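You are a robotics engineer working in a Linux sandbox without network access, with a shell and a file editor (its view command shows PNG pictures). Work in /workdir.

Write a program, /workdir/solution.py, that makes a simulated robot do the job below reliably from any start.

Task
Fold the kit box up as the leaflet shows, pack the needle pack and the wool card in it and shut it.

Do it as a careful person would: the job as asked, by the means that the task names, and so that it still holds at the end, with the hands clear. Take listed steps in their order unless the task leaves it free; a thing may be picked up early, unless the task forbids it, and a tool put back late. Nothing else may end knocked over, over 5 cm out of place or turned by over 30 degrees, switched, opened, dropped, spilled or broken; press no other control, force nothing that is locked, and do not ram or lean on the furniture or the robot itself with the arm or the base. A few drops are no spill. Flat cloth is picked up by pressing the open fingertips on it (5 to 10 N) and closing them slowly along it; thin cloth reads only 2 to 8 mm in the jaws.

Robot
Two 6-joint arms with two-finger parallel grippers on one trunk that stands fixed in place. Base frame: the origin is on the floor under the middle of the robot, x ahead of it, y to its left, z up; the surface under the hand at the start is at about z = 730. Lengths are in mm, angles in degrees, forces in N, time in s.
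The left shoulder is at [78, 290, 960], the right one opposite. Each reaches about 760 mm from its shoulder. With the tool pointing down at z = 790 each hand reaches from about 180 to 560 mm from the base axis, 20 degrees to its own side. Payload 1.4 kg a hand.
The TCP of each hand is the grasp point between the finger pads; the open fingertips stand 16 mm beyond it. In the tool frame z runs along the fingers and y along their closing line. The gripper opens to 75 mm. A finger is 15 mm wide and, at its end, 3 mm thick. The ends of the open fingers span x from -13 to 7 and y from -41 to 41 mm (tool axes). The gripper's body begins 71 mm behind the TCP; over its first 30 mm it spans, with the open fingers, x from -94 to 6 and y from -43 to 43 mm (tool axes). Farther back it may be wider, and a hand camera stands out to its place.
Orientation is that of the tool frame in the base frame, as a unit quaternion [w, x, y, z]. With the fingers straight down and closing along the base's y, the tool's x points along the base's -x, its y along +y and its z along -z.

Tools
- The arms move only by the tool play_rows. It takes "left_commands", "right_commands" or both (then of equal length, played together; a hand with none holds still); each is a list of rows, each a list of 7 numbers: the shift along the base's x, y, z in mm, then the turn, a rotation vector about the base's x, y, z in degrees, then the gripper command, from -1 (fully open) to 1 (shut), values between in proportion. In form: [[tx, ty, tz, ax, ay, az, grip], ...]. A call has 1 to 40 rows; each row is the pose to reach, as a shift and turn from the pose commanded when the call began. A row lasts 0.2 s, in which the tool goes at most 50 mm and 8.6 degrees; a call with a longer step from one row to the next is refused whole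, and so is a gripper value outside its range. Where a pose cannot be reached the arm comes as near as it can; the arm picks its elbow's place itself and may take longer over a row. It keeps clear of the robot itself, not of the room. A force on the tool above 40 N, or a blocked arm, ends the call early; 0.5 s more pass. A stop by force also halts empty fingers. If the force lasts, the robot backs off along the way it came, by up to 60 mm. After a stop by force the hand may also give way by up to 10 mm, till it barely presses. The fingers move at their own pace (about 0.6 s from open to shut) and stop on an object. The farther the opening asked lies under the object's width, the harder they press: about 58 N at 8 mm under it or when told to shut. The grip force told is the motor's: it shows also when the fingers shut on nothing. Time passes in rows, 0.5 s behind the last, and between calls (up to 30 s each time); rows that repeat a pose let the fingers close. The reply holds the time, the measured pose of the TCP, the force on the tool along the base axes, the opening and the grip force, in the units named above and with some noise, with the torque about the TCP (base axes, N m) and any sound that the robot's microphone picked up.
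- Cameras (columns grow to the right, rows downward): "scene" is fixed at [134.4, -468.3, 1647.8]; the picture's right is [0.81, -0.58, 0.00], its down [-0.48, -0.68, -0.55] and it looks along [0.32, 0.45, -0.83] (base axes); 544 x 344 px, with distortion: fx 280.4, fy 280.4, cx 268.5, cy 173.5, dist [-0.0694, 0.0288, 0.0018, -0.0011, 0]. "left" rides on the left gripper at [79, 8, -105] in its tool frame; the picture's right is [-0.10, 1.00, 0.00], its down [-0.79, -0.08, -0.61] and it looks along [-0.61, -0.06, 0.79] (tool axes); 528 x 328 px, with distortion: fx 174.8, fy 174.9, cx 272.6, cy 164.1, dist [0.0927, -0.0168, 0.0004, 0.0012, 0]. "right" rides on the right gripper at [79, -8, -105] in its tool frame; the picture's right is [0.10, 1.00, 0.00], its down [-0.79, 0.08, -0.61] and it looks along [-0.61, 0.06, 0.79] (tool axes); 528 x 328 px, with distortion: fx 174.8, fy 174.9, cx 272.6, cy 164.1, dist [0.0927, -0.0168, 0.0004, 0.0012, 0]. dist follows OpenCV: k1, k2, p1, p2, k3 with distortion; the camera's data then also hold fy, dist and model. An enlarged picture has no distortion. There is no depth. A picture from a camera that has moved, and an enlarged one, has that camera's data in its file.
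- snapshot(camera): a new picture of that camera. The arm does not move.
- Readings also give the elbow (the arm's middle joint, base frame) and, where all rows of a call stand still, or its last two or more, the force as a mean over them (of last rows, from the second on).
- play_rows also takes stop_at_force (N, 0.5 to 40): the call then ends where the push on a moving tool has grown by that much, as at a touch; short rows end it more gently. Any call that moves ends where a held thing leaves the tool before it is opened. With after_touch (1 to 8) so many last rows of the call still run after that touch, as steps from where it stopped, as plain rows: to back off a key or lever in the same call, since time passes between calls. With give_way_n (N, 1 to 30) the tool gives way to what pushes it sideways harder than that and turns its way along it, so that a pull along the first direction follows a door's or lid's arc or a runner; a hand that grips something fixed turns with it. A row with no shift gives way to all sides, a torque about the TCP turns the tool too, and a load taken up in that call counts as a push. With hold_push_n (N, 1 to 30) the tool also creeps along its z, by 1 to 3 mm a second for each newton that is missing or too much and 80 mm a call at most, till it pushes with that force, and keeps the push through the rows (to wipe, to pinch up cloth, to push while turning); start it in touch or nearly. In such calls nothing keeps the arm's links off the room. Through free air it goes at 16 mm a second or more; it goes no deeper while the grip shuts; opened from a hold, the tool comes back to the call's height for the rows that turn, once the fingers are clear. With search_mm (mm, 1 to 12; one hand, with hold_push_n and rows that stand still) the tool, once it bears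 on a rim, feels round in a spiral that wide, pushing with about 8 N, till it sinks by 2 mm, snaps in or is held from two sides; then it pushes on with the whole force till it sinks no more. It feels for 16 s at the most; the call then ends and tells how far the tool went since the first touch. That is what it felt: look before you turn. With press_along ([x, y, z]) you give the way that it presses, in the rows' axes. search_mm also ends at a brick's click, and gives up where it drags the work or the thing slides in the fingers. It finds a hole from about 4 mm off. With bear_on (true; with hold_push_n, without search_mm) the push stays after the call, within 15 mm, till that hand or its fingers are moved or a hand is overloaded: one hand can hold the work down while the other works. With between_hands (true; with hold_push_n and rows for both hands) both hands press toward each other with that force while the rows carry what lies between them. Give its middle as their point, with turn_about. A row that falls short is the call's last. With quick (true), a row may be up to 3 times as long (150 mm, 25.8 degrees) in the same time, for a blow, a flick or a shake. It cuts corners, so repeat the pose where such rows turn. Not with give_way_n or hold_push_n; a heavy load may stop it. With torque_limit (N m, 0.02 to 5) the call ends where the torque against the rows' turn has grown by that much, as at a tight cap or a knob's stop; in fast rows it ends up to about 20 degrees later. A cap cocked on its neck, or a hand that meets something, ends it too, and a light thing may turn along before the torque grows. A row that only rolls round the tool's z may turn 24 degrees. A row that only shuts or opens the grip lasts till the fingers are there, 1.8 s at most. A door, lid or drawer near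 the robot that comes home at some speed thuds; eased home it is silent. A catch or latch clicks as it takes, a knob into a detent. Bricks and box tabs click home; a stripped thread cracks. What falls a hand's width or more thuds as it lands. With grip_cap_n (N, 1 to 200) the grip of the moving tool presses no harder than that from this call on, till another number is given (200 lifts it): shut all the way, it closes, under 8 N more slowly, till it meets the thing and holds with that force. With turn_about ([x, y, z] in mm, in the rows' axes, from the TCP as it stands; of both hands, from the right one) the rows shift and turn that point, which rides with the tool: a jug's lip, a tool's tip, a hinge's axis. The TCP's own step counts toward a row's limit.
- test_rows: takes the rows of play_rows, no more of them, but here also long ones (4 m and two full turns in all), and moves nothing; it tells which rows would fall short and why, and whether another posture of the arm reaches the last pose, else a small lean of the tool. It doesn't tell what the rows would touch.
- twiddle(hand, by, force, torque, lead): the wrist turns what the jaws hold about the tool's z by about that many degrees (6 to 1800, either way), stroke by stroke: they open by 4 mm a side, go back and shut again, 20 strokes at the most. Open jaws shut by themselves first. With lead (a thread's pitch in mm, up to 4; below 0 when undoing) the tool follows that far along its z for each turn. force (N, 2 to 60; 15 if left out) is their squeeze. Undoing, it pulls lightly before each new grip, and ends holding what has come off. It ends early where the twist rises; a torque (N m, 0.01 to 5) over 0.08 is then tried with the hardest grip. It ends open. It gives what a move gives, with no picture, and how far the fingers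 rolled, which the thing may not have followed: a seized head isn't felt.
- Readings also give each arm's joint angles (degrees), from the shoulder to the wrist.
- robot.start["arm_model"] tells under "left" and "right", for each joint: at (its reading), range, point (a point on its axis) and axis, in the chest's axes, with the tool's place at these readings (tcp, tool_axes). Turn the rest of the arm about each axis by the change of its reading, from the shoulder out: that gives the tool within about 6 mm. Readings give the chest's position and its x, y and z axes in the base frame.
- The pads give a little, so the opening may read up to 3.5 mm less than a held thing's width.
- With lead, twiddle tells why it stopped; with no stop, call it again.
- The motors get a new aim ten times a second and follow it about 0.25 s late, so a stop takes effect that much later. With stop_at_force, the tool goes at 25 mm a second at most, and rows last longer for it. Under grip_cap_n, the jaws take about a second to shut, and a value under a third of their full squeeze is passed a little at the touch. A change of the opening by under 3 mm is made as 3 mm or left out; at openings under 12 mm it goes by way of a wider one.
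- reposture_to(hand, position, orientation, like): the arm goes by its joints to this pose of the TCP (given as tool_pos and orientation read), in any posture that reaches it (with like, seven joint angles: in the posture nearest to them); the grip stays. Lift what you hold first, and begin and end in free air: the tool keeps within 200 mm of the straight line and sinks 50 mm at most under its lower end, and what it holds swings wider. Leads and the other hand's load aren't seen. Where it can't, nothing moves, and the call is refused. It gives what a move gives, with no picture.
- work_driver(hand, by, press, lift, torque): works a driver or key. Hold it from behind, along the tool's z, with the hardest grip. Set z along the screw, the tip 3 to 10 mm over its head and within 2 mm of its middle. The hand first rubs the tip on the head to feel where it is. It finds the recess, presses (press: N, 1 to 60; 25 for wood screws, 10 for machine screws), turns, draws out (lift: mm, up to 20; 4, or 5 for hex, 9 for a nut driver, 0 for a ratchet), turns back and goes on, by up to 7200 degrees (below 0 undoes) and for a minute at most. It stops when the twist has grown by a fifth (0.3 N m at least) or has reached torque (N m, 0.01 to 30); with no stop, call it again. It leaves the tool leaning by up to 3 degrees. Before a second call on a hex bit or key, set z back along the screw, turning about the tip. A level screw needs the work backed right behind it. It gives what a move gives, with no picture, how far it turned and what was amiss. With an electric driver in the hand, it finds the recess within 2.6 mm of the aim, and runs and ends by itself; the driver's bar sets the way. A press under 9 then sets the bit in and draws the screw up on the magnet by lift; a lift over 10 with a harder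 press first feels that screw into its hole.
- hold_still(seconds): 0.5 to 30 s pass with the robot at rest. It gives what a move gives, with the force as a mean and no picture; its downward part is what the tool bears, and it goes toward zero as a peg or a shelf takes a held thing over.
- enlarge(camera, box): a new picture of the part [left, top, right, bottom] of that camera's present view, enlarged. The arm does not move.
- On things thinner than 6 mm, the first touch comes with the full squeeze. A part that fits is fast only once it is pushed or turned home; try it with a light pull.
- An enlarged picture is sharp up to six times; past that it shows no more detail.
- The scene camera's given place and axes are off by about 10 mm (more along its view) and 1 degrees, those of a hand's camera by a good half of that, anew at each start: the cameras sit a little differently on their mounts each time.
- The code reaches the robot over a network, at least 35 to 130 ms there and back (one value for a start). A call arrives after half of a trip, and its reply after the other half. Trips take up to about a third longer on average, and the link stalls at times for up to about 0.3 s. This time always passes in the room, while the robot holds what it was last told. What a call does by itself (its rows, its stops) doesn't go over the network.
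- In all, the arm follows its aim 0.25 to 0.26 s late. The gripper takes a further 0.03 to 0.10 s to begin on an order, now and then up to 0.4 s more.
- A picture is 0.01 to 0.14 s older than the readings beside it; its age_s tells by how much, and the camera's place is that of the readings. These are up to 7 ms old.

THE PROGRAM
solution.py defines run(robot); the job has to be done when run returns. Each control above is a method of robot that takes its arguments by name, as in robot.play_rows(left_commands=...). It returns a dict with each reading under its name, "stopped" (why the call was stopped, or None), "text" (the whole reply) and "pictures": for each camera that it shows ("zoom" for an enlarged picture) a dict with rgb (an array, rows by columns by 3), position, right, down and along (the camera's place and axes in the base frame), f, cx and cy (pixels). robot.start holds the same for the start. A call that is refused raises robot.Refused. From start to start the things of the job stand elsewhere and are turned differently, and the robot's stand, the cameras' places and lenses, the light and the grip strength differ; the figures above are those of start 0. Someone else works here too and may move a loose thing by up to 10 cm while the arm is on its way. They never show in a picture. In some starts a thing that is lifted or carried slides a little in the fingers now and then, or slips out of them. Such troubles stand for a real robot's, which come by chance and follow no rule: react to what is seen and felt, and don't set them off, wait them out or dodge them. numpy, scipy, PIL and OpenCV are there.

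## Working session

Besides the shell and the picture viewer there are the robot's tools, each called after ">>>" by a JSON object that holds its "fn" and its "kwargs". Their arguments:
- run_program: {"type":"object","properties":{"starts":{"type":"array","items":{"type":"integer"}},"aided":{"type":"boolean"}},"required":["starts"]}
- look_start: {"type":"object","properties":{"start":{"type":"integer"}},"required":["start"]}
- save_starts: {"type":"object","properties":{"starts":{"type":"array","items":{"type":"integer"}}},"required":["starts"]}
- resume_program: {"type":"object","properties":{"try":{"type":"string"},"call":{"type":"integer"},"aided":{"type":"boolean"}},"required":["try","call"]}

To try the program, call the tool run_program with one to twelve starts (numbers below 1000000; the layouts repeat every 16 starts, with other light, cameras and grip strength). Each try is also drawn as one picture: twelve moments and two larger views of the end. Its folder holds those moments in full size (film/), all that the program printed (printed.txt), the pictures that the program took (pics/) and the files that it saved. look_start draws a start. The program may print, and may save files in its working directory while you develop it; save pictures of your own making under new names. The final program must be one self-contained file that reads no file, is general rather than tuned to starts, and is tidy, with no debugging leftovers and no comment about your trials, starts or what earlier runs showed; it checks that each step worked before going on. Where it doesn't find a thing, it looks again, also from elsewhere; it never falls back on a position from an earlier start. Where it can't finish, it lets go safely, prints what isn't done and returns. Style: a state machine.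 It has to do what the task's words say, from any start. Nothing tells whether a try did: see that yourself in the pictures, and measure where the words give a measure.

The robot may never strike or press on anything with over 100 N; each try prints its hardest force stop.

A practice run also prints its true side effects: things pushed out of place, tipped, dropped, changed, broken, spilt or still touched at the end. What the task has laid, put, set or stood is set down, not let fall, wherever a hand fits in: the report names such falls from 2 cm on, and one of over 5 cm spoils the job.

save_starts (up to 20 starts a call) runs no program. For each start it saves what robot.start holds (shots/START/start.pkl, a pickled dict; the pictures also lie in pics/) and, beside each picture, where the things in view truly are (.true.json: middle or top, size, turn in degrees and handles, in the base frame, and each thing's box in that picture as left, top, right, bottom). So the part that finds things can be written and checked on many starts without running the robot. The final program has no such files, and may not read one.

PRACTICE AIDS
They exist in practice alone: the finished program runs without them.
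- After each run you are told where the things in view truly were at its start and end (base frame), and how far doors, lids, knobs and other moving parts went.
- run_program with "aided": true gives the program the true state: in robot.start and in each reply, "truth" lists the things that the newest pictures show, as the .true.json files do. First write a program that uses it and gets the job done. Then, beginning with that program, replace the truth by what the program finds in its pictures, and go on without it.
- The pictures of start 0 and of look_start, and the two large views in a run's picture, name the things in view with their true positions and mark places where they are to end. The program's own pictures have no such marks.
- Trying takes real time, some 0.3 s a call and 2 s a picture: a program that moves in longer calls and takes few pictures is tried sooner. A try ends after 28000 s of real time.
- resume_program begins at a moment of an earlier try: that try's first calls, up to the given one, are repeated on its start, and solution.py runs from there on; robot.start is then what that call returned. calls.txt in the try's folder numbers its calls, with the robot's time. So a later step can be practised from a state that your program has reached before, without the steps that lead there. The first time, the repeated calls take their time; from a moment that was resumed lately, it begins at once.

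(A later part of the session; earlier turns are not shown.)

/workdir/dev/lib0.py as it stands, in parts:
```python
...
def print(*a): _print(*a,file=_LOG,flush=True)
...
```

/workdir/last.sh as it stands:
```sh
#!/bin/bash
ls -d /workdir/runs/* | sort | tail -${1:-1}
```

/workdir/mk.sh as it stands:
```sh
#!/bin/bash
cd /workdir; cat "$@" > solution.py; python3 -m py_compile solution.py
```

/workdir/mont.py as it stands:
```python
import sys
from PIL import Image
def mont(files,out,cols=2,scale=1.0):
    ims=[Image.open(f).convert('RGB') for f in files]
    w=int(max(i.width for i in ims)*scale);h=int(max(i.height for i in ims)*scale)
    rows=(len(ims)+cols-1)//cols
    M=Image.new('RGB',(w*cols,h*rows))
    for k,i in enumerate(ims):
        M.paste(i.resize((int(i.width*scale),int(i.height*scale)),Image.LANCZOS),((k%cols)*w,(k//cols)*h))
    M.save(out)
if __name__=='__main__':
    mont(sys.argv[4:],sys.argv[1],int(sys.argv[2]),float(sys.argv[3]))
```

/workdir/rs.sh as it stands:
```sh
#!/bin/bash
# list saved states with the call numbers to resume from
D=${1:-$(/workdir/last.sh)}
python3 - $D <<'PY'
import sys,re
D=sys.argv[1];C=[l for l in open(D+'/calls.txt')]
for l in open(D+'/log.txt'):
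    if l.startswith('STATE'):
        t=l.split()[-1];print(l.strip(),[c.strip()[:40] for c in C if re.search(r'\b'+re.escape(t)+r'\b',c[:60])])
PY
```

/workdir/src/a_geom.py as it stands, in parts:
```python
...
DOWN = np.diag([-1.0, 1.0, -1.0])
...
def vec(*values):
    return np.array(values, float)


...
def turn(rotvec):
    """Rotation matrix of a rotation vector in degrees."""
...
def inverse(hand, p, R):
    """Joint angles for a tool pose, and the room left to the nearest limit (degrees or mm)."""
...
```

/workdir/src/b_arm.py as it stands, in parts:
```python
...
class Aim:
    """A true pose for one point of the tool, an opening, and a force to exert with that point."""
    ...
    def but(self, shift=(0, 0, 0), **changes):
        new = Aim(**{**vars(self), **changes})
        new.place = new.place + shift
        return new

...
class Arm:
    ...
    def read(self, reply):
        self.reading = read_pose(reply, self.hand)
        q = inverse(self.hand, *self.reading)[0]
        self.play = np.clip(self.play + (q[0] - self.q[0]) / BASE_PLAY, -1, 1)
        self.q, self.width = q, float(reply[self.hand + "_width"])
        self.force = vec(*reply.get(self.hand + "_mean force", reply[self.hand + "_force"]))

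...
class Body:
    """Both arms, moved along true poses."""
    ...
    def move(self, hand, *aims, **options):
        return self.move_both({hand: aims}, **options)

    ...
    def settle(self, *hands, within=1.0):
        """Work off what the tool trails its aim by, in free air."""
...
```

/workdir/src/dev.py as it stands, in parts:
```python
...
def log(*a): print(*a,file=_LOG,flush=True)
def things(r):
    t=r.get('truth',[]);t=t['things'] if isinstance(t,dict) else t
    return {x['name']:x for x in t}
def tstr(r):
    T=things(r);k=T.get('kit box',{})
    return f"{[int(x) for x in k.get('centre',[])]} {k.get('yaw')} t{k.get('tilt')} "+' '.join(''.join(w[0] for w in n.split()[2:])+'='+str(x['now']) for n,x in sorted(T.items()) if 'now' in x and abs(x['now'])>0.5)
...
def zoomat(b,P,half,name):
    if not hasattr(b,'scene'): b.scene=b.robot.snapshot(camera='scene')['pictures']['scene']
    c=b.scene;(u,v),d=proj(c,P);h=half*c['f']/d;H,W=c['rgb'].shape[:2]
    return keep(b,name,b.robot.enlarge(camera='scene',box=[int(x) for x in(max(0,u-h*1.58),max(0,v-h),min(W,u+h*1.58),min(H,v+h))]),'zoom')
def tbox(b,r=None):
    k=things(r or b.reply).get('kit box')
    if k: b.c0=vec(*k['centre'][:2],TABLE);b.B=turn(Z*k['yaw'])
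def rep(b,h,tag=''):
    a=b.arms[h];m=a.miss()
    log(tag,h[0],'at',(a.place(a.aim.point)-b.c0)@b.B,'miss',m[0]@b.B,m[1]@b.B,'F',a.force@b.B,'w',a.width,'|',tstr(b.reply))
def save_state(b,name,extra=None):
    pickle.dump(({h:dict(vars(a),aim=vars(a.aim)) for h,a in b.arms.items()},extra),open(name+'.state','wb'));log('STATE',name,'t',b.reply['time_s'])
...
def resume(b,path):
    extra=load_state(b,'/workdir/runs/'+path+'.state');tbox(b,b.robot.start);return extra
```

```bash
cd /workdir && cat > dev/e6.py <<'EOF'
def run(robot):
    b=Body(robot);resume(b,'013_start15/s1')
    W=lambda u,v,z:b.c0+b.B@[u,v,z]
    h='left';a=b.arms[h]
    R0=turn(-90*Z)@DOWN
    def go(tag,*aims,**k): b.move(h,*aims,**k);rep(b,h,tag)
    ang=lambda:things(b.reply)['kit box left side']['now']
    for top in(55,90,105,120,120):
        tbox(b);t0=ang();s=min(51*np.sin(np.radians(t0))-5,36)
        def at(t,w=0):
            lean=max(0,t-90);t=np.radians(t);al=t-np.radians(lean);g=min(75,s/np.tan(al)+3/np.sin(al))
            return Aim(W(-86.5-51*np.cos(t),10,1.5+51*np.sin(t)),b.B@turn(Y*lean)@R0,w,(0,-g/2+1.5,16-s))
        go('near',at(t0,70).but(-2*Z));b.settle(h)
        go('pinch',a.aim.but(width=0),grip_cap_n=40)
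        go('rise',*[at(t) for t in np.linspace(t0,min(top,90),8)[1:]])
        if top>90:
            tbox(b);go(top,*[at(t) for t in np.linspace(90,top,8)[1:]])
        zoomat(b,W(-100,0,30),130,f'y{top}');tbox(b)
        if top>90: go('back',*[at(t) for t in np.linspace(top,90,5)[1:]])
        tbox(b);go('open',at(t0+10,75))
        log(tstr(robot.hold_still(seconds=10)));save_state(b,f's{top}')
    log(tstr(robot.hold_still(seconds=30)))
EOF
./mk.sh src/a_geom.py src/b_arm.py src/dev.py dev/e6.py
```

```text
(no output)
```

>>> {"fn": "resume_program", "kwargs": {"try": "013_start15", "call": 46, "aided": true}}

```text
start 15: the program crashed; ended at 145 s after 38 calls; force stops 0; side effects: kit box left side is still touched; picture: runs/015_start15/film.png
truly, at the start (base frame, mm): kit box middle [443.0, 50.0, 731.0], turned -23.0 degrees; needle pack middle [490.0, -221.0, 740.0], turned -45.0 degrees; kit box inside top [443.0, 52.0, 733.0], turned -23.0 degrees; wool card middle [515.0, 435.0, 739.0], turned -1.0 degrees; kit box left back ear middle [379.0, 187.0, 731.0], turned to 0.0 degrees (shut 90.0, open 0.0); kit box left lid wing middle [427.0, 276.0, 731.0], turned to 0.0 degrees (shut 90.0, open 0.0); kit box back wall middle [482.0, 144.0, 731.0], turned to -0.0 degrees (shut 90.0, open 0.0); kit box left side middle [339.0, 93.0, 731.0], turned to -0.0 degrees (shut 90.0, open 0.0); kit box lid middle [520.0, 234.0, 731.0], turned to 0.0 degrees (shut 90.0, open 0.0); kit box left front ear middle [300.0, -1.0, 731.0], turned to -0.0 degrees (shut 90.0, open 0.0); kit box inner wall middle [381.0, -97.0, 731.0], turned to -0.0 degrees (shut 90.0, open 0.0); kit box wall top middle [392.0, -71.0, 731.0], turned to -0.0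 degrees (shut 90.0, open 0.0); kit box front wall middle [403.0, -44.0, 731.0], turned to -0.0 degrees (shut 90.0, open 0.0); kit box lid flap middle [556.0, 319.0, 731.0], turned to 0.0 degrees (shut 90.0, open 0.0); kit box right back ear middle [585.0, 100.0, 731.0], turned to 0.0 degrees (shut 90.0, open 0.0); kit box right lid wing middle [615.0, 197.0, 731.0], turned to 0.0 degrees (shut 90.0, open 0.0)
truly, at the end (base frame, mm): kit box middle [502.0, 29.0, 740.0], turned -19.0 degrees; needle pack middle [490.0, -221.0, 740.0], turned -45.0 degrees; kit box inside top [503.0, 30.0, 741.0], turned -19.0 degrees; wool card middle [515.0, 435.0, 739.0], turned -1.0 degrees; kit box left side middle [420.0, 57.0, 771.0], turned to 85.8 degrees (shut 90.0, open 0.0); kit box left back ear middle [453.0, 153.0, 771.0], turned to 0.0 degrees (shut 90.0, open 0.0); kit box left front ear middle [387.0, -40.0, 771.0], turned to -0.1 degrees (shut 90.0, open 0.0); kit box back wall middle [535.0, 126.0, 739.0], turned to -0.3 degrees (shut 90.0, open 0.0); kit box front wall middle [469.0, -68.0, 740.0], turned to 0.2 degrees (shut 90.0, open 0.0); kit box wall top middle [460.0, -95.0, 740.0], turned to -0.1 degrees (shut 90.0, open 0.0); kit box left lid wing middle [471.0, 253.0, 746.0], turned to 0.2 degrees (shut 90.0, open 0.0); kit box inner wall middle [451.0, -122.0, 740.0], turned to -0.1 degrees (shut 90.0, open 0.0); kit box right side middle [608.0, -7.0, 733.0], turned to 1.1 degrees (shut 90.0, open 0.0); kit box lid middle [566.0, 217.0, 739.0], turned to 0.2 degrees (shut 90.0, open 0.0); kit box right back ear middle [641.0, 89.0, 733.0], turned to 0.2 degrees (shut 90.0, open 0.0); kit box right front ear middle [575.0, -104.0, 733.0], turned to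 0.4 degrees (shut 90.0, open 0.0)
truly, parts that move: kit box left back ear turns from 90 (shut) to 0 (open) degrees: 0 at the start, 0 to 0.1 on the way, 0 at the end; kit box left lid wing turns from 90 (shut) to 0 (open) degrees: 0 at the start, 0 to 0.2 on the way, 0.2 at the end; kit box back wall turns from 90 (shut) to 0 (open) degrees: -0 at the start, -0.3 to 0.3 on the way, -0.3 at the end; kit box left side turns from 90 (shut) to 0 (open) degrees: -0 at the start, -0 to 100.2 on the way, 85.8 at the end; kit box lid turns from 90 (shut) to 0 (open) degrees: 0 at the start, -0.1 to 0.2 on the way, 0.2 at the end; kit box left front ear turns from 90 (shut) to 0 (open) degrees: -0 at the start, -0.1 to -0 on the way, -0.1 at the end; kit box inner wall turns from 90 (shut) to 0 (open) degrees: -0 at the start, -0.1 to -0 on the way, -0.1 at the end; kit box wall top turns from 90 (shut) to 0 (open) degrees: -0 at the start, -0.1 to -0 on the way, -0.1 at the end
Traceback (most recent call last):
  File "solution.py", line 365, in run
    tbox(b);go(top,*[at(t) for t in np.linspace(90,top,8)[1:]])
            ~~^^^^^^^^^^^^^^^^^^^^^^^^^^^^^^^^^^^^^^^^^^^^^^^^^
  File "solution.py", line 354, in go
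    def go(tag,*aims,**k): b.move(h,*aims,**k);rep(b,h,tag)
                           ~~~~~~^^^^^^^^^^^^^
  File "solution.py", line 251, in move
    return self.move_both({hand: aims}, **options)
           ~~~~~~~~~~~~~~^^^^^^^^^^^^^^^^^^^^^^^^^
  File "solution.py", line 258, in move_both
    raise Trouble(f"the {hand} hand cannot reach a pose that it needs")
<run_path>.Trouble: the left hand cannot reach a pose that it needs
```

```bash
cd /workdir && D=$(./last.sh) && cat $D/log.txt | cut -c1-170; python3 mont.py v/a.png 2 1 $D/y*.png
```

```text
near l at [-138.1   11.2   13.3] miss [ 2.6 -1.2  0.2] [-0.3 -0.4 -0.2] F [-0.2  0.6  0.7] w 69.0 | [445, 50, 731] -23.0 t0 ls=16.0
pinch l at [-136.1    9.5   25.8] miss [  0.6   0.5 -12.3] [-0.3 -0.6 -0.8] F [-2.7 -0.7  7. ] w 13.5 | [453, 48, 731] -22.0 t0 fw=0.6 ls=29.0
rise l at [-113.5    9.5   46.3] miss [-2.3  0.5 -3. ] [ 0.2  0.5 -0.1] F [-0.7  0.  -0.7] w 0.0 | [464, 43, 732] -22.0 t0 ls=17.7
open l at [-130.6    8.2   26.9] miss [-1.8  1.8 -3. ] [ 0.4  0.4 -0.4] F [-0.3  0.2  0.9] w 74.6 | [464, 43, 732] -22.0 t0 ls=17.7
[464, 43, 732] -22.0 t0 ls=17.7
STATE s55 t 79.2
near l at [-135.1    9.2   15.8] miss [ 0.   0.8 -0.8] [ 0.3  0.2 -0. ] F [-1.  -0.8  0.2] w 69.6 | [464, 43, 732] -22.0 t0 ls=17.7
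pinch l at [-131.4   10.9   30.2] miss [ -3.7  -0.9 -15.2] [-0.9  1.5  0. ] F [-0.9 -0.2  4.1] w 12.9 | [472, 40, 731] -22.0 t0 ls=37.1
rise l at [-81.7  11.4  55.7] miss [-4.8 -1.4 -3.2] [-0.8  1.4  0.2] F [-3.1  0.9  0.2] w 2.3 | [473, 40, 733] -22.0 t1 ls=84.0 rs=1.1
open l at [-127.5   12.2   31.1] miss [-4.2 -2.2 -5.9] [-0.5  0.8 -0.4] F [-0.1 -0.1 -0.2] w 74.9 | [483, 38, 731] -21.0 t0 ls=41.2 rs=1.1
[483, 38, 731] -21.0 t0 ls=41.2 rs=1.1
STATE s90 t 99.3
near l at [-122.2   11.9   36.2] miss [-2.7 -1.9 -3.1] [-0.7  0.7 -0.1] F [-1.6  0.2  0.4] w 70.0 | [483, 38, 731] -21.0 t0 ls=41.2 rs=1.1
pinch l at [-112.8    8.    40.3] miss [-12.1   2.   -7.2] [-0.1  2.7  0.2] F [-0.   0.1  1.6] w 2.3 | [477, 39, 731] -21.0 t0 ls=86.7 rs=0.9
rise l at [-83.4  10.2  54.7] miss [-3.1 -0.2 -2.2] [-0.4  0.6  0.2] F [-2.   0.2  0.8] w 2.3 | [487, 37, 739] -21.0 t4 ls=85.3 rs=1.3
105 l at [-70.    8.3  53.6] miss [-3.3  1.7 -2.8] [-0.1  0.5 -0.1] F [-4.   1.2  0.7] w 2.3 | [494, 33, 739] -21.0 t4 ls=100.2 rs=1.6
back l at [-83.1  10.   52. ] miss [-3.4 -0.   0.5] [-0.3  0.4 -0.2] F [ 1.3 -1.4  0.4] w 2.3 | [497, 33, 737] -21.0 t3 ls=86.8 rs=1.5
open l at [-117.5   10.6   40.1] miss [-0.9 -0.6  1.1] [-0.5 -0.5 -0.1] F [ 0.6 -0.4 -0.3] w 74.6 | [503, 29, 732] -19.0 t0 ls=52.9 rs=1.3
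[503, 29, 732] -19.0 t0 ls=52.9 rs=1.3
STATE s105 t 124.2
near l at [-113.1    9.8   44.2] miss [-4.2  0.2 -4. ] [-0.2  0.4  0. ] F [-0.3  1.2  1.2] w 69.6 | [503, 29, 732] -19.0 t0 ls=52.9 rs=1.3
pinch l at [-116.6   13.8   40.2] miss [-0.7 -3.8 -0.1] [-0.5  0.3 -0.3] F [ 0.5 -0.3  0. ] w 2.3 | [489, 36, 732] -18.0 t0 ls=89.2 rs=1.1
rise l at [-87.8  12.2  53.7] miss [ 1.3 -2.2 -1.2] [-0.4  0.2  0.1] F [-1.6  0.5 -0.5] w 2.3 | [502, 29, 740] -19.0 t4 ls=85.8 rs=1.1
```

```bash
cd /workdir && ./rs.sh runs/015_start15 && cat > dev/e7.py <<'EOF'
def run(robot):
    b=Body(robot);resume(b,'015_start15/s90')
    W=lambda u,v,z:b.c0+b.B@[u,v,z]
    h='left';a=b.arms[h]
    RL=b.B@turn(-25*X)@turn(-90*Z)@DOWN
    RR=b.B@turn(30*X)@DOWN
    def go(tag,*aims,**k): b.move(h,*aims,**k);rep(b,h,tag)
    ang=lambda:things(b.reply)['kit box left side']['now']
    b.move(h,a.aim.but(Z*50));b.move(h,Aim(W(-150,40,80),RL,0),Aim(W(-140,40,15),RL,0))
    b.move('right',Aim(W(20,-50,90),RR,0));b.move('right',Aim(W(20,-50,10),RR,0));b.settle('right','left')
    b.move('right',Aim(W(20,-50,0),RR,0),Aim(W(20,-50,3),RR,0,force=(0,0,-22)),stride=6);rep(b,'right')
    def wall(t,r=38):
        k=np.radians(t);n=b.B@vec(np.sin(k),0,np.cos(k));f=min(t,170)*0.045
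        return Aim(W(-86.5-r*np.cos(k),40,1.5+r*np.sin(k))-3*n,RL,0,force=n*f*(t>50))
    t0=ang()
    for top in(120,140,160,175):
        go('start',wall(t0-15,48))
        go(top,*[wall(t) for t in np.arange(t0,top+1,10)],wall(top));zoomat(b,W(-60,0,50),170,f'y{top}')
        go('back',*[wall(t).but(force=(0,0,0)) for t in np.arange(top,40,-10)]);t0=ang()
    log(tstr(robot.hold_still(seconds=30)))
EOF
./mk.sh src/a_geom.py src/b_arm.py src/dev.py dev/e7.py
```

```text
STATE s55 t 79.2 ['56 79.2 s play_rows']
STATE s90 t 99.3 ['64 99.3 s play_rows']
STATE s105 t 124.2 ['76 124.2 s play_rows']
```

>>> {"fn": "resume_program", "kwargs": {"try": "015_start15", "call": 64, "aided": true}}

```text
start 15: the program ran to its end; ended at 170 s after 27 calls; force stops 0; side effects: kit box is still touched; kit box left side is still touched; picture: runs/016_start15/film.png
truly, at the start (base frame, mm): kit box middle [443.0, 50.0, 731.0], turned -23.0 degrees; needle pack middle [490.0, -221.0, 740.0], turned -45.0 degrees; kit box inside top [443.0, 52.0, 733.0], turned -23.0 degrees; wool card middle [515.0, 435.0, 739.0], turned -1.0 degrees; kit box left back ear middle [379.0, 187.0, 731.0], turned to 0.0 degrees (shut 90.0, open 0.0); kit box left lid wing middle [427.0, 276.0, 731.0], turned to 0.0 degrees (shut 90.0, open 0.0); kit box back wall middle [482.0, 144.0, 731.0], turned to -0.0 degrees (shut 90.0, open 0.0); kit box left side middle [339.0, 93.0, 731.0], turned to -0.0 degrees (shut 90.0, open 0.0); kit box lid middle [520.0, 234.0, 731.0], turned to 0.0 degrees (shut 90.0, open 0.0); kit box left front ear middle [300.0, -1.0, 731.0], turned to -0.0 degrees (shut 90.0, open 0.0); kit box inner wall middle [381.0, -97.0, 731.0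], turned to -0.0 degrees (shut 90.0, open 0.0); kit box wall top middle [392.0, -71.0, 731.0], turned to -0.0 degrees (shut 90.0, open 0.0); kit box front wall middle [403.0, -44.0, 731.0], turned to -0.0 degrees (shut 90.0, open 0.0); kit box lid flap middle [556.0, 319.0, 731.0], turned to 0.0 degrees (shut 90.0, open 0.0); kit box right back ear middle [585.0, 100.0, 731.0], turned to 0.0 degrees (shut 90.0, open 0.0); kit box right lid wing middle [615.0, 197.0, 731.0], turned to 0.0 degrees (shut 90.0, open 0.0)
truly, at the end (base frame, mm): kit box middle [483.0, 38.0, 731.0], turned -21.0 degrees; needle pack middle [490.0, -221.0, 740.0], turned -45.0 degrees; kit box inside top [484.0, 39.0, 733.0], turned -21.0 degrees; wool card middle [515.0, 435.0, 739.0], turned -1.0 degrees; kit box front wall middle [446.0, -58.0, 732.0], turned to 0.1 degrees (shut 90.0, open 0.0); kit box left side middle [385.0, 75.0, 750.0], turned to 45.0 degrees (shut 90.0, open 0.0); kit box left back ear middle [422.0, 170.0, 750.0], turned to 0.0 degrees (shut 90.0, open 0.0); kit box wall top middle [436.0, -85.0, 732.0], turned to -0.1 degrees (shut 90.0, open 0.0); kit box right front ear middle [551.0, -98.0, 732.0], turned to 0.3 degrees (shut 90.0, open 0.0); kit box inner wall middle [426.0, -111.0, 732.0], turned to -0.1 degrees (shut 90.0, open 0.0); kit box right side middle [588.0, -3.0, 732.0], turned to 1.0 degrees (shut 90.0, open 0.0); kit box back wall middle [520.0, 133.0, 732.0], turned to 0.0 degrees (shut 90.0, open 0.0); kit box left front ear middle [349.0, -21.0, 750.0], turned to -0.1 degrees (shut 90.0, open 0.0); kit box left lid wing middle [461.0, 263.0, 732.0], turned to 0.2 degrees (shut 90.0, open 0.0); kit box right back ear middle [624.0, 93.0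, 732.0], turned to 0.1 degrees (shut 90.0, open 0.0); kit box lid middle [554.0, 224.0, 732.0], turned to -0.0 degrees (shut 90.0, open 0.0)
truly, parts that move: kit box left back ear turns from 90 (shut) to 0 (open) degrees: 0 at the start, 0 to 0.1 on the way, 0 at the end; kit box left lid wing turns from 90 (shut) to 0 (open) degrees: 0 at the start, 0 to 0.2 on the way, 0.2 at the end; kit box back wall turns from 90 (shut) to 0 (open) degrees: -0 at the start, -0 to 0.3 on the way, 0 at the end; kit box left side turns from 90 (shut) to 0 (open) degrees: -0 at the start, -0 to 129.3 on the way, 45 at the end; kit box lid turns from 90 (shut) to 0 (open) degrees: 0 at the start, -0.1 to 0 on the way, -0 at the end; kit box left front ear turns from 90 (shut) to 0 (open) degrees: -0 at the start, -0.1 to -0 on the way, -0.1 at the end; kit box inner wall turns from 90 (shut) to 0 (open) degrees: -0 at the start, -0.1 to -0 on the way, -0.1 at the end; kit box wall top turns from 90 (shut) to 0 (open) degrees: -0 at the start, -0.1 to -0 on the way, -0.1 at the end
```

```bash
cd /workdir && D=$(./last.sh) && cat $D/log.txt | cut -c1-170; python3 mont.py v/a.png 2 1 $D/y*.png
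```

```text
 r at [ 16.5 -55.8  -4.7] miss [3.5 5.8 7.7] [ 1.6 -0.4  0.2] F [-0.5  0.5 21.5] w 0.0 | [483, 38, 731] -21.0 t0 ls=41.2 rs=1.1
start l at [-129.3   39.2   21.6] miss [-1.6  0.8 -1.6] [-0.1  0.1  0.5] F [-3.   0.8  0.7] w 0.0 | [483, 38, 731] -21.0 t0 ls=41.8 rs=1.1
120 l at [-61.5  40.9  35.2] miss [-8.6 -0.9  0.7] [-0.5  1.7  0.4] F [-5.2  0.1  0.8] w 0.0 | [483, 38, 731] -21.0 t0 ls=129.3 rs=1.1
back l at [-113.2   38.1   29.5] miss [-0.   1.9 -0.8] [ 0.  -0.2  0.1] F [ 1.6 -0.7  0.4] w 0.0 | [483, 38, 731] -21.0 t0 ls=66.0 rs=1.1
start l at [-105.7   37.3   42.8] miss [-13.4   2.7  -5.9] [0.2 2.6 0.4] F [ 0.6 -0.3 -0.5] w 0.0 | [483, 38, 731] -21.0 t0 ls=71.8 rs=1.1
140 l at [-31.2  42.2  26.4] miss [-28.1  -2.2   1.8] [-0.6  6.1  1. ] F [-0.8 -0.9  0.5] w 0.0 | [483, 38, 731] -21.0 t0 ls=66.1 rs=1.1
back l at [-106.2   39.5   31.4] miss [-7.1  0.5 -2.7] [-0.2  0.9  0.1] F [1.6 1.7 0.1] w 0.0 | [483, 38, 731] -21.0 t0 ls=49.2 rs=1.1
start l at [-116.5   40.2   30.1] miss [-11.3  -0.2  -4.1] [-0.1  1.9  0. ] F [ 1.5 -0.1 -0.3] w 0.0 | [483, 38, 731] -21.0 t0 ls=37.8 rs=1.1
160 l at [-40.2  42.8   4.1] miss [-11.6  -2.8  13.2] [-0.8  2.5  1. ] F [-2.1 -0.8  1.2] w 0.0 | [483, 38, 731] -21.0 t0 ls=50.9 rs=1.1
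back l at [-105.5   40.5   30.5] miss [-7.7 -0.5 -1.9] [-0.1  1.2  0.1] F [ 2.1  0.7 -0.6] w 0.0 | [483, 38, 731] -21.0 t0 ls=49.1 rs=1.1
start l at [-116.2   39.7   29.2] miss [-11.8   0.3  -3.2] [0.  2.3 0.3] F [ 3.7  0.  -0.7] w 0.0 | [483, 38, 731] -21.0 t0 ls=37.2 rs=1.1
175 l at [-41.7  42.2   2.5] miss [-7.2 -2.2  5.3] [-0.7  1.2  0.8] F [-1.5  0.6  6.3] w 0.0 | [483, 38, 731] -21.0 t0 ls=50.9 rs=1.0
back l at [-107.4   38.2   29.1] miss [-8.1  1.8 -2.9] [-0.2  1.3  0.1] F [2.6 0.5 0.3] w 0.0 | [483, 38, 731] -21.0 t0 ls=45.8 rs=1.0
[483, 38, 731] -21.0 t0 ls=45.0 rs=1.0
```

View /workdir/v/a.png

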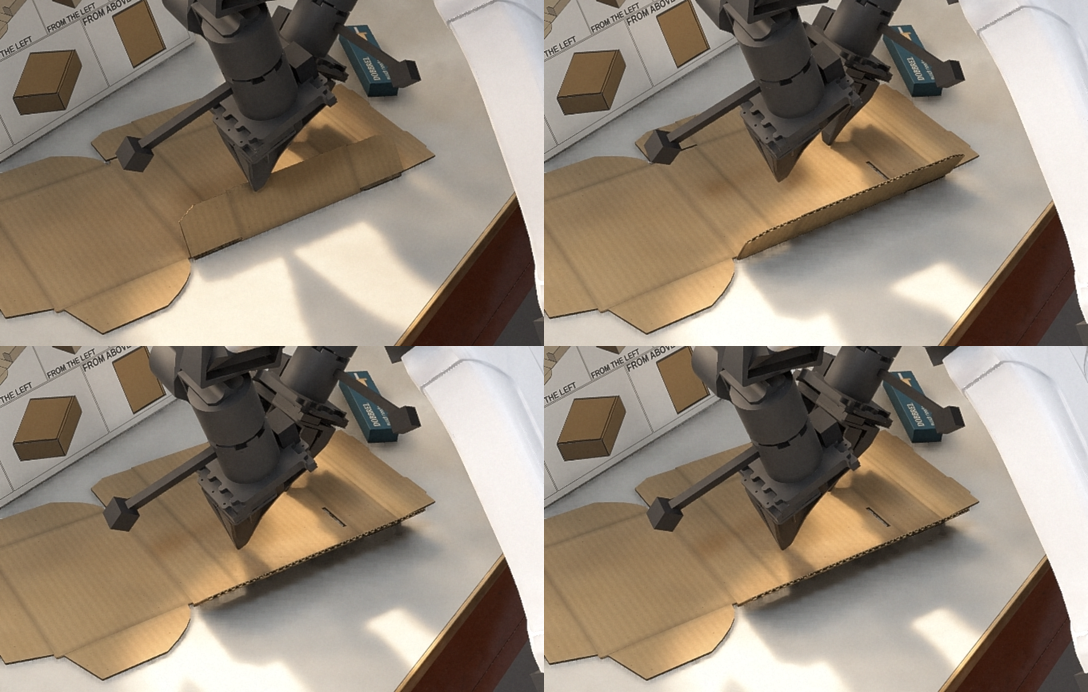

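```bash
cd /workdir && python3 - <<'EOF'
s=open('dev/e7.py').read()
i=s.index("    def wall(")
s=s[:i]+'''    def wall(t,r=34):
        k=np.radians(t);n=b.B@vec(np.sin(k),0,np.cos(k));f=min(t,170)*0.02
        return Aim(W(-86.5-r*np.cos(k),40,1.5+r*np.sin(k))-3*n,RL,0,force=n*f*(t>50))
    t0=ang()
    for top,hold in((140,0),(140,0),(140,25),(160,0),(180,0),(195,0)):
        b.move(h,wall(t0-15,40).but(force=(0,0,0)))
        go(top,*[wall(t) for t in np.arange(t0,top+1,10)],wall(top))
        if hold: log(tstr(robot.hold_still(seconds=hold)))
        go('back',*[wall(t,30).but(force=(0,0,0)) for t in np.arange(top,20,-10)]);t0=ang()
    log(tstr(robot.hold_still(seconds=30)))
'''
open('dev/e7.py','w').write(s)
EOF
./mk.sh src/a_geom.py src/b_arm.py src/dev.py dev/e7.py
```

```text
(no output)
```

>>> {"fn": "resume_program", "kwargs": {"try": "015_start15", "call": 64, "aided": true}}

```text
start 15: the program ran to its end; ended at 211 s after 29 calls; force stops 0; side effects: kit box is still touched; picture: runs/017_start15/film.png
truly, at the start (base frame, mm): kit box middle [443.0, 50.0, 731.0], turned -23.0 degrees; needle pack middle [490.0, -221.0, 740.0], turned -45.0 degrees; kit box inside top [443.0, 52.0, 733.0], turned -23.0 degrees; wool card middle [515.0, 435.0, 739.0], turned -1.0 degrees; kit box left back ear middle [379.0, 187.0, 731.0], turned to 0.0 degrees (shut 90.0, open 0.0); kit box left lid wing middle [427.0, 276.0, 731.0], turned to 0.0 degrees (shut 90.0, open 0.0); kit box back wall middle [482.0, 144.0, 731.0], turned to -0.0 degrees (shut 90.0, open 0.0); kit box left side middle [339.0, 93.0, 731.0], turned to -0.0 degrees (shut 90.0, open 0.0); kit box lid middle [520.0, 234.0, 731.0], turned to 0.0 degrees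 (shut 90.0, open 0.0); kit box left front ear middle [300.0, -1.0, 731.0], turned to -0.0 degrees (shut 90.0, open 0.0); kit box inner wall middle [381.0, -97.0, 731.0], turned to -0.0 degrees (shut 90.0, open 0.0); kit box wall top middle [392.0, -71.0, 731.0], turned to -0.0 degrees (shut 90.0, open 0.0); kit box front wall middle [403.0, -44.0, 731.0], turned to -0.0 degrees (shut 90.0, open 0.0); kit box lid flap middle [556.0, 319.0, 731.0], turned to 0.0 degrees (shut 90.0, open 0.0); kit box right back ear middle [585.0, 100.0, 731.0], turned to 0.0 degrees (shut 90.0, open 0.0); kit box right lid wing middle [615.0, 197.0, 731.0], turned to 0.0 degrees (shut 90.0, open 0.0)
truly, at the end (base frame, mm): kit box middle [484.0, 38.0, 731.0], turned -21.0 degrees; needle pack middle [490.0, -221.0, 740.0], turned -45.0 degrees; kit box inside top [484.0, 39.0, 733.0], turned -21.0 degrees; wool card middle [515.0, 435.0, 739.0], turned -1.0 degrees; kit box front wall middle [447.0, -58.0, 732.0], turned to 0.1 degrees (shut 90.0, open 0.0); kit box left side middle [398.0, 71.0, 757.0], turned to 78.7 degrees (shut 90.0, open 0.0); kit box left back ear middle [435.0, 166.0, 756.0], turned to -1.2 degrees (shut 90.0, open 0.0); kit box wall top middle [436.0, -85.0, 732.0], turned to -0.1 degrees (shut 90.0, open 0.0); kit box right front ear middle [551.0, -99.0, 732.0], turned to 0.2 degrees (shut 90.0, open 0.0); kit box inner wall middle [426.0, -111.0, 732.0], turned to -0.1 degrees (shut 90.0, open 0.0); kit box right side middle [588.0, -3.0, 732.0], turned to 1.0 degrees (shut 90.0, open 0.0); kit box left front ear middle [361.0, -24.0, 756.0], turned to -1.2 degrees (shut 90.0, open 0.0); kit box back wall middle [521.0, 133.0, 731.0], turned to 0.0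 degrees (shut 90.0, open 0.0); kit box left lid wing middle [463.0, 263.0, 732.0], turned to 0.2 degrees (shut 90.0, open 0.0); kit box right back ear middle [625.0, 92.0, 732.0], turned to 0.1 degrees (shut 90.0, open 0.0); kit box lid middle [556.0, 223.0, 732.0], turned to -0.0 degrees (shut 90.0, open 0.0)
truly, parts that move: kit box left back ear turns from 90 (shut) to 0 (open) degrees: 0 at the start, -3.1 to 0 on the way, -1.2 at the end; kit box left lid wing turns from 90 (shut) to 0 (open) degrees: 0 at the start, 0 to 0.2 on the way, 0.2 at the end; kit box back wall turns from 90 (shut) to 0 (open) degrees: -0 at the start, -0 to 0.1 on the way, 0 at the end; kit box left side turns from 90 (shut) to 0 (open) degrees: -0 at the start, -0 to 135.9 on the way, 78.7 at the end; kit box lid turns from 90 (shut) to 0 (open) degrees: 0 at the start, -0.1 to 0 on the way, -0 at the end; kit box left front ear turns from 90 (shut) to 0 (open) degrees: -0 at the start, -3.1 to -0 on the way, -1.2 at the end; kit box inner wall turns from 90 (shut) to 0 (open) degrees: -0 at the start, -0.1 to -0 on the way, -0.1 at the end; kit box wall top turns from 90 (shut) to 0 (open) degrees: -0 at the start, -0.1 to -0 on the way, -0.1 at the end
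```

```bash
cd /workdir && D=$(./last.sh) && cat $D/log.txt | cut -c1-170
```

```text
 r at [ 17.8 -56.5  -4.2] miss [2.2 6.5 7.2] [1.6 0.2 0.4] F [ 1.3  0.2 21.6] w 0.0 | [483, 38, 731] -21.0 t0 ls=41.2 rs=1.1
140 l at [-80.3  40.7  26.7] miss [17.9 -0.7 -1.1] [-0.7 -3.3  0.2] F [-5.8  0.1  2.5] w 0.0 | [483, 38, 731] -21.0 t0 ls=106.6 rs=1.1
back l at [-127.1   40.    15.4] miss [13.1  0.  -1.5] [-0.5 -2.8 -0.3] F [-1.4 -0.2  3.7] w 0.0 | [483, 38, 731] -21.0 t0 ls=49.1 rs=1.1
140 l at [-75.9  40.7  26.8] miss [13.5 -0.7 -1.2] [-0.8 -2.7  0.2] F [-4.  -0.8  3.3] w 0.0 | [483, 38, 731] -21.0 t0 ls=115.6 rs=1.1
back l at [-122.2   40.6   12.7] miss [ 8.2 -0.6  1.2] [-0.5 -1.4 -0.3] F [-1.2  2.   1.4] w 0.0 | [483, 38, 731] -21.0 t0 ls=62.3 rs=1.1
140 l at [-70.6  41.2  27.2] miss [ 8.2 -1.2 -1.5] [-0.7 -1.5 -0.1] F [-4.7 -0.8  3.3] w 0.0 | [483, 38, 731] -21.0 t0 ls=124.9 rs=1.1
[483, 38, 731] -21.0 t0 ls=126.2 rs=1.0
back l at [-115.5   38.6   12.9] miss [1.5 1.4 1. ] [-0.3  0.   0.2] F [1.  0.4 1. ] w 0.0 | [483, 38, 731] -21.0 t0 ls=74.7 rs=1.0
160 l at [-68.1  38.8  21.1] miss [12.6  1.2 -5.2] [-0.4 -2.5  0.2] F [-3.3  0.1  5.6] w 0.0 | [483, 38, 731] -21.0 t0 lbe=-3.1 lfe=-3.1 ls=135.9 rs=1.0
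back l at [-116.9   39.5   15.3] miss [ 2.9  0.5 -1.4] [-0.  -0.5 -0.1] F [ 0.6 -0.3  1. ] w 0.0 | [483, 38, 731] -21.0 t0 lbe=-1.1 lfe=-1.1 ls=77.1 rs=1.0
180 l at [-82.2  39.5   8. ] miss [29.7  0.5 -3.5] [-0.5 -6.2 -0.4] F [-6.   0.4  8.1] w 0.0 | [483, 38, 731] -21.0 t0 lbe=-1.2 lfe=-1.2 ls=129.7 rs=1.0
back l at [-116.8   39.    15.6] miss [ 2.8  1.  -1.7] [ 0.1 -0.5  0. ] F [-1.1  0.1  1. ] w 0.0 | [484, 38, 731] -21.0 t0 lbe=-1.2 lfe=-1.2 ls=78.1 rs=1.0
195 l at [-87.7  38.1  -0.8] miss [34.8  1.9 -3.6] [-0.2 -7.4 -0.8] F [-2.   1.2 13.8] w 0.0 | [484, 38, 731] -21.0 t0 lbe=-1.2 lfe=-1.2 ls=115.9 rs=1.0
back l at [-116.6   37.9   11.2] miss [1.6 2.1 0.3] [-0.2 -0.1  0. ] F [ 0.1 -0.2  0.9] w 0.0 | [484, 38, 731] -21.0 t0 lbe=-1.2 lfe=-1.2 ls=78.7 rs=1.0
[484, 38, 731] -21.0 t0 lbe=-1.2 lfe=-1.2 ls=78.7 rs=1.0
```

```bash
cd /workdir && cat > dev/e6.py <<'EOF'
def run(robot):
    b=Body(robot);resume(b,'015_start15/s90')
    W=lambda u,v,z:b.c0+b.B@[u,v,z]
    h='left';a=b.arms[h]
    R0=turn(-28*X)@turn(-90*Z)@DOWN
    def go(tag,*aims,**k): b.move(h,*aims,**k);rep(b,h,tag)
    ang=lambda:things(b.reply)['kit box left side']['now']
    def at(t,lean,w,r=20):
        k=np.radians(t);return Aim(W(-86.5-r*np.cos(k),0,1.5+r*np.sin(k)),b.B@turn(Y*lean)@R0,w)
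    for top,hold in((120,0),(120,0),(120,3),(120,10),(120,30),(120,90),(135,0),(135,30)):
        tbox(b);t0=ang();l0=max(t0-90,-30)
        b.move(h,at(t0,l0,50));b.move(h,a.aim.but(width=0),grip_cap_n=50)
        go(top,*[at(t,t-90,0) for t in np.linspace(l0+90,top,8)[1:]])
        for i in range(0,hold,30): log(tstr(robot.hold_still(seconds=min(hold,30))))
        tbox(b);b.move(h,*[at(t,t-90,0) for t in np.linspace(top,t0+10,5)[1:]])
        go('open',a.aim.but(width=50))
    log(tstr(robot.hold_still(seconds=30)));log(tstr(robot.hold_still(seconds=30)))
EOF
./mk.sh src/a_geom.py src/b_arm.py src/dev.py dev/e6.py
```

```text
(no output)
```

>>> {"fn": "resume_program", "kwargs": {"try": "015_start15", "call": 64, "aided": true}}

```text
start 15: the program crashed; ended at 103 s after 2 calls; force stops 0; side effects: kit box left side is still touched; picture: runs/018_start15/film.png
truly, at the start (base frame, mm): kit box middle [443.0, 50.0, 731.0], turned -23.0 degrees; needle pack middle [490.0, -221.0, 740.0], turned -45.0 degrees; kit box inside top [443.0, 52.0, 733.0], turned -23.0 degrees; wool card middle [515.0, 435.0, 739.0], turned -1.0 degrees; kit box left back ear middle [379.0, 187.0, 731.0], turned to 0.0 degrees (shut 90.0, open 0.0); kit box left lid wing middle [427.0, 276.0, 731.0], turned to 0.0 degrees (shut 90.0, open 0.0); kit box back wall middle [482.0, 144.0, 731.0], turned to -0.0 degrees (shut 90.0, open 0.0); kit box left side middle [339.0, 93.0, 731.0], turned to -0.0 degrees (shut 90.0, open 0.0); kit box lid middle [520.0, 234.0, 731.0], turned to 0.0 degrees (shut 90.0, open 0.0); kit box left front ear middle [300.0, -1.0, 731.0], turned to -0.0 degrees (shut 90.0, open 0.0); kit box inner wall middle [381.0,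 -97.0, 731.0], turned to -0.0 degrees (shut 90.0, open 0.0); kit box wall top middle [392.0, -71.0, 731.0], turned to -0.0 degrees (shut 90.0, open 0.0); kit box front wall middle [403.0, -44.0, 731.0], turned to -0.0 degrees (shut 90.0, open 0.0); kit box lid flap middle [556.0, 319.0, 731.0], turned to 0.0 degrees (shut 90.0, open 0.0); kit box right back ear middle [585.0, 100.0, 731.0], turned to 0.0 degrees (shut 90.0, open 0.0); kit box right lid wing middle [615.0, 197.0, 731.0], turned to 0.0 degrees (shut 90.0, open 0.0)
truly, at the end (base frame, mm): kit box middle [489.0, 35.0, 732.0], turned -20.0 degrees; needle pack middle [490.0, -221.0, 740.0], turned -45.0 degrees; kit box inside top [490.0, 36.0, 734.0], turned -20.0 degrees; wool card middle [515.0, 435.0, 739.0], turned -1.0 degrees; kit box left side middle [396.0, 70.0, 754.0], turned to 57.3 degrees (shut 90.0, open 0.0); kit box left back ear middle [431.0, 165.0, 754.0], turned to 0.0 degrees (shut 90.0, open 0.0); kit box left front ear middle [360.0, -26.0, 754.0], turned to -0.1 degrees (shut 90.0, open 0.0); kit box back wall middle [525.0, 130.0, 732.0], turned to -0.3 degrees (shut 90.0, open 0.0); kit box front wall middle [454.0, -61.0, 732.0], turned to 0.2 degrees (shut 90.0, open 0.0); kit box wall top middle [444.0, -88.0, 732.0], turned to -0.0 degrees (shut 90.0, open 0.0); kit box left lid wing middle [465.0, 260.0, 732.0], turned to 0.2 degrees (shut 90.0, open 0.0); kit box inner wall middle [434.0, -115.0, 732.0], turned to -0.0 degrees (shut 90.0, open 0.0); kit box lid middle [559.0, 221.0, 732.0], turned to -0.0 degrees (shut 90.0, open 0.0); kit box right side middle [595.0, -5.0, 732.0], turned to 1.0 degrees (shut 90.0, open 0.0); kit box right back ear middle [630.0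, 91.0, 733.0], turned to 0.2 degrees (shut 90.0, open 0.0); kit box right front ear middle [559.0, -101.0, 732.0], turned to 0.3 degrees (shut 90.0, open 0.0)
truly, parts that move: kit box left back ear turns from 90 (shut) to 0 (open) degrees: 0 at the start, 0 to 0 on the way, 0 at the end; kit box left lid wing turns from 90 (shut) to 0 (open) degrees: 0 at the start, 0 to 0.2 on the way, 0.2 at the end; kit box back wall turns from 90 (shut) to 0 (open) degrees: -0 at the start, -0.3 to -0 on the way, -0.3 at the end; kit box left side turns from 90 (shut) to 0 (open) degrees: -0 at the start, -0 to 57.3 on the way, 57.3 at the end; kit box lid turns from 90 (shut) to 0 (open) degrees: 0 at the start, 0 to 0 on the way, -0 at the end; kit box left front ear turns from 90 (shut) to 0 (open) degrees: -0 at the start, -0.1 to -0 on the way, -0.1 at the end; kit box inner wall turns from 90 (shut) to 0 (open) degrees: -0 at the start, -0.1 to -0 on the way, -0 at the end; kit box wall top turns from 90 (shut) to 0 (open) degrees: -0 at the start, -0.1 to -0 on the way, -0 at the end
Traceback (most recent call last):
  File "solution.py", line 361, in run
    go(top,*[at(t,t-90,0) for t in np.linspace(l0+90,top,8)[1:]])
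    ~~^^^^^^^^^^^^^^^^^^^^^^^^^^^^^^^^^^^^^^^^^^^^^^^^^^^^^^^^^^^
  File "solution.py", line 354, in go
    def go(tag,*aims,**k): b.move(h,*aims,**k);rep(b,h,tag)
                           ~~~~~~^^^^^^^^^^^^^
  File "solution.py", line 251, in move
    return self.move_both({hand: aims}, **options)
           ~~~~~~~~~~~~~~^^^^^^^^^^^^^^^^^^^^^^^^^
  File "solution.py", line 258, in move_both
    raise Trouble(f"the {hand} hand cannot reach a pose that it needs")
<run_path>.Trouble: the left hand cannot reach a pose that it needs
```

```bash
cd /workdir && D=$(./last.sh) && cat $D/log.txt | cut -c1-170
```

```text
(no output)
```

```bash
cd /workdir && cat > t6.py <<'EOF'
exec(open('src/a_geom.py').read())
def room(h,tip,R): return inverse(h,tip-16*R[:,2],R)[1]
for side in(-1,1):
  print('side',side)
  for x in(360,400,440,480):
    for y in(0,60,120,200):
        o=[]
        for tilt,fl in((0,-90),(0,90),(15,-90),(30,-90),(45,-90)):
            ok=[]
            for lean in range(-50,70,5):
                R=turn(-side*Y*lean)@turn(-tilt*X)@turn(fl*Z)@DOWN
                k=np.radians(90+lean)
                if room('left',vec(x+side*(86.5+20*np.cos(k)+(24 if lean==0 else 0)),y,731+20*np.sin(k)*(lean!=0)),R)>4: ok.append(lean)
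            o.append(f'{min(ok):4d}..{max(ok):3d}' if ok else '    -    ')
        print(x,y,*o)
EOF
python3 t6.py
```

```text
side -1
360 0  -50.. 35     -      -50.. 45  -50.. 55  -40.. 65
360 60  -50.. 40   40.. 45  -50.. 45  -50.. 55  -35.. 65
360 120  -50.. 45   25.. 50  -50.. 50  -25.. 55  -20.. 60
360 200  -50.. 50  -20.. 50  -25.. 50  -15.. 55  -20.. 55
400 0  -50.. 25     -      -50.. 35  -50.. 50  -45.. 60
400 60  -50.. 35   35.. 40  -50.. 40  -50.. 50  -35.. 55
400 120  -50.. 35   15.. 40  -50.. 45  -40.. 50  -30.. 55
400 200  -50.. 40  -30.. 45  -30.. 45  -25.. 45  -30.. 50
440 0  -50.. 20     -      -50.. 30  -50.. 40  -45.. 50
440 60  -50.. 25   30.. 30  -50.. 35  -50.. 40  -40.. 50
440 120  -50.. 30    5.. 35  -50.. 35  -45.. 40  -40.. 45
440 200  -50.. 35  -40.. 35  -45.. 35  -35.. 40  -45.. 40
480 0  -50.. 10     -      -50.. 25  -50.. 35  -50.. 45
480 60  -50.. 20   25.. 25  -50.. 25  -50.. 35  -45.. 40
480 120  -50.. 25   -5.. 30  -50.. 30  -50.. 35  -45.. 40
480 200  -50.. 30  -50.. 30  -50.. 30  -45.. 35  -50.. 35
side 1
360 0    5.. 65     -      -10.. 65  -20.. 65  -30.. 55
360 60  -10.. 65  -20.. 65  -20.. 65  -25.. 60  -30.. 55
360 120  -15.. 65  -20.. 60  -20.. 60  -25.. 55  -30.. 50
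360 200  -20.. 60  -25.. 55  -25.. 55  -25.. 50  -25.. 55
400 0    5.. 65     -       -5.. 65  -10.. 65  -20.. 60
400 60    5.. 65  -10.. 65  -10.. 65  -15.. 65  -20.. 60
400 120  -10.. 65  -15.. 65  -15.. 65  -20.. 60  -25.. 55
400 200  -15.. 65  -15.. 60  -15.. 60  -20.. 55  -20.. 60
440 0   15.. 65   60.. 65    5.. 65   -5.. 65  -10.. 65
440 60    5.. 65   -5.. 65    5.. 65   -5.. 65  -15.. 65
440 120    5.. 65   -5.. 65   -5.. 65  -10.. 65  -15.. 60
440 200   -5.. 65  -10.. 65  -10.. 65  -10.. 60  -10.. 65
480 0   25.. 65   55.. 65   15.. 65    5.. 65    5.. 65
480 60   15.. 65    5.. 65    5.. 65    5.. 65   -5.. 65
480 120   10.. 65    5.. 65    5.. 65    5.. 65   -5.. 65
480 200    5.. 65    5.. 65    5.. 65   -5.. 65   -5.. 65
```

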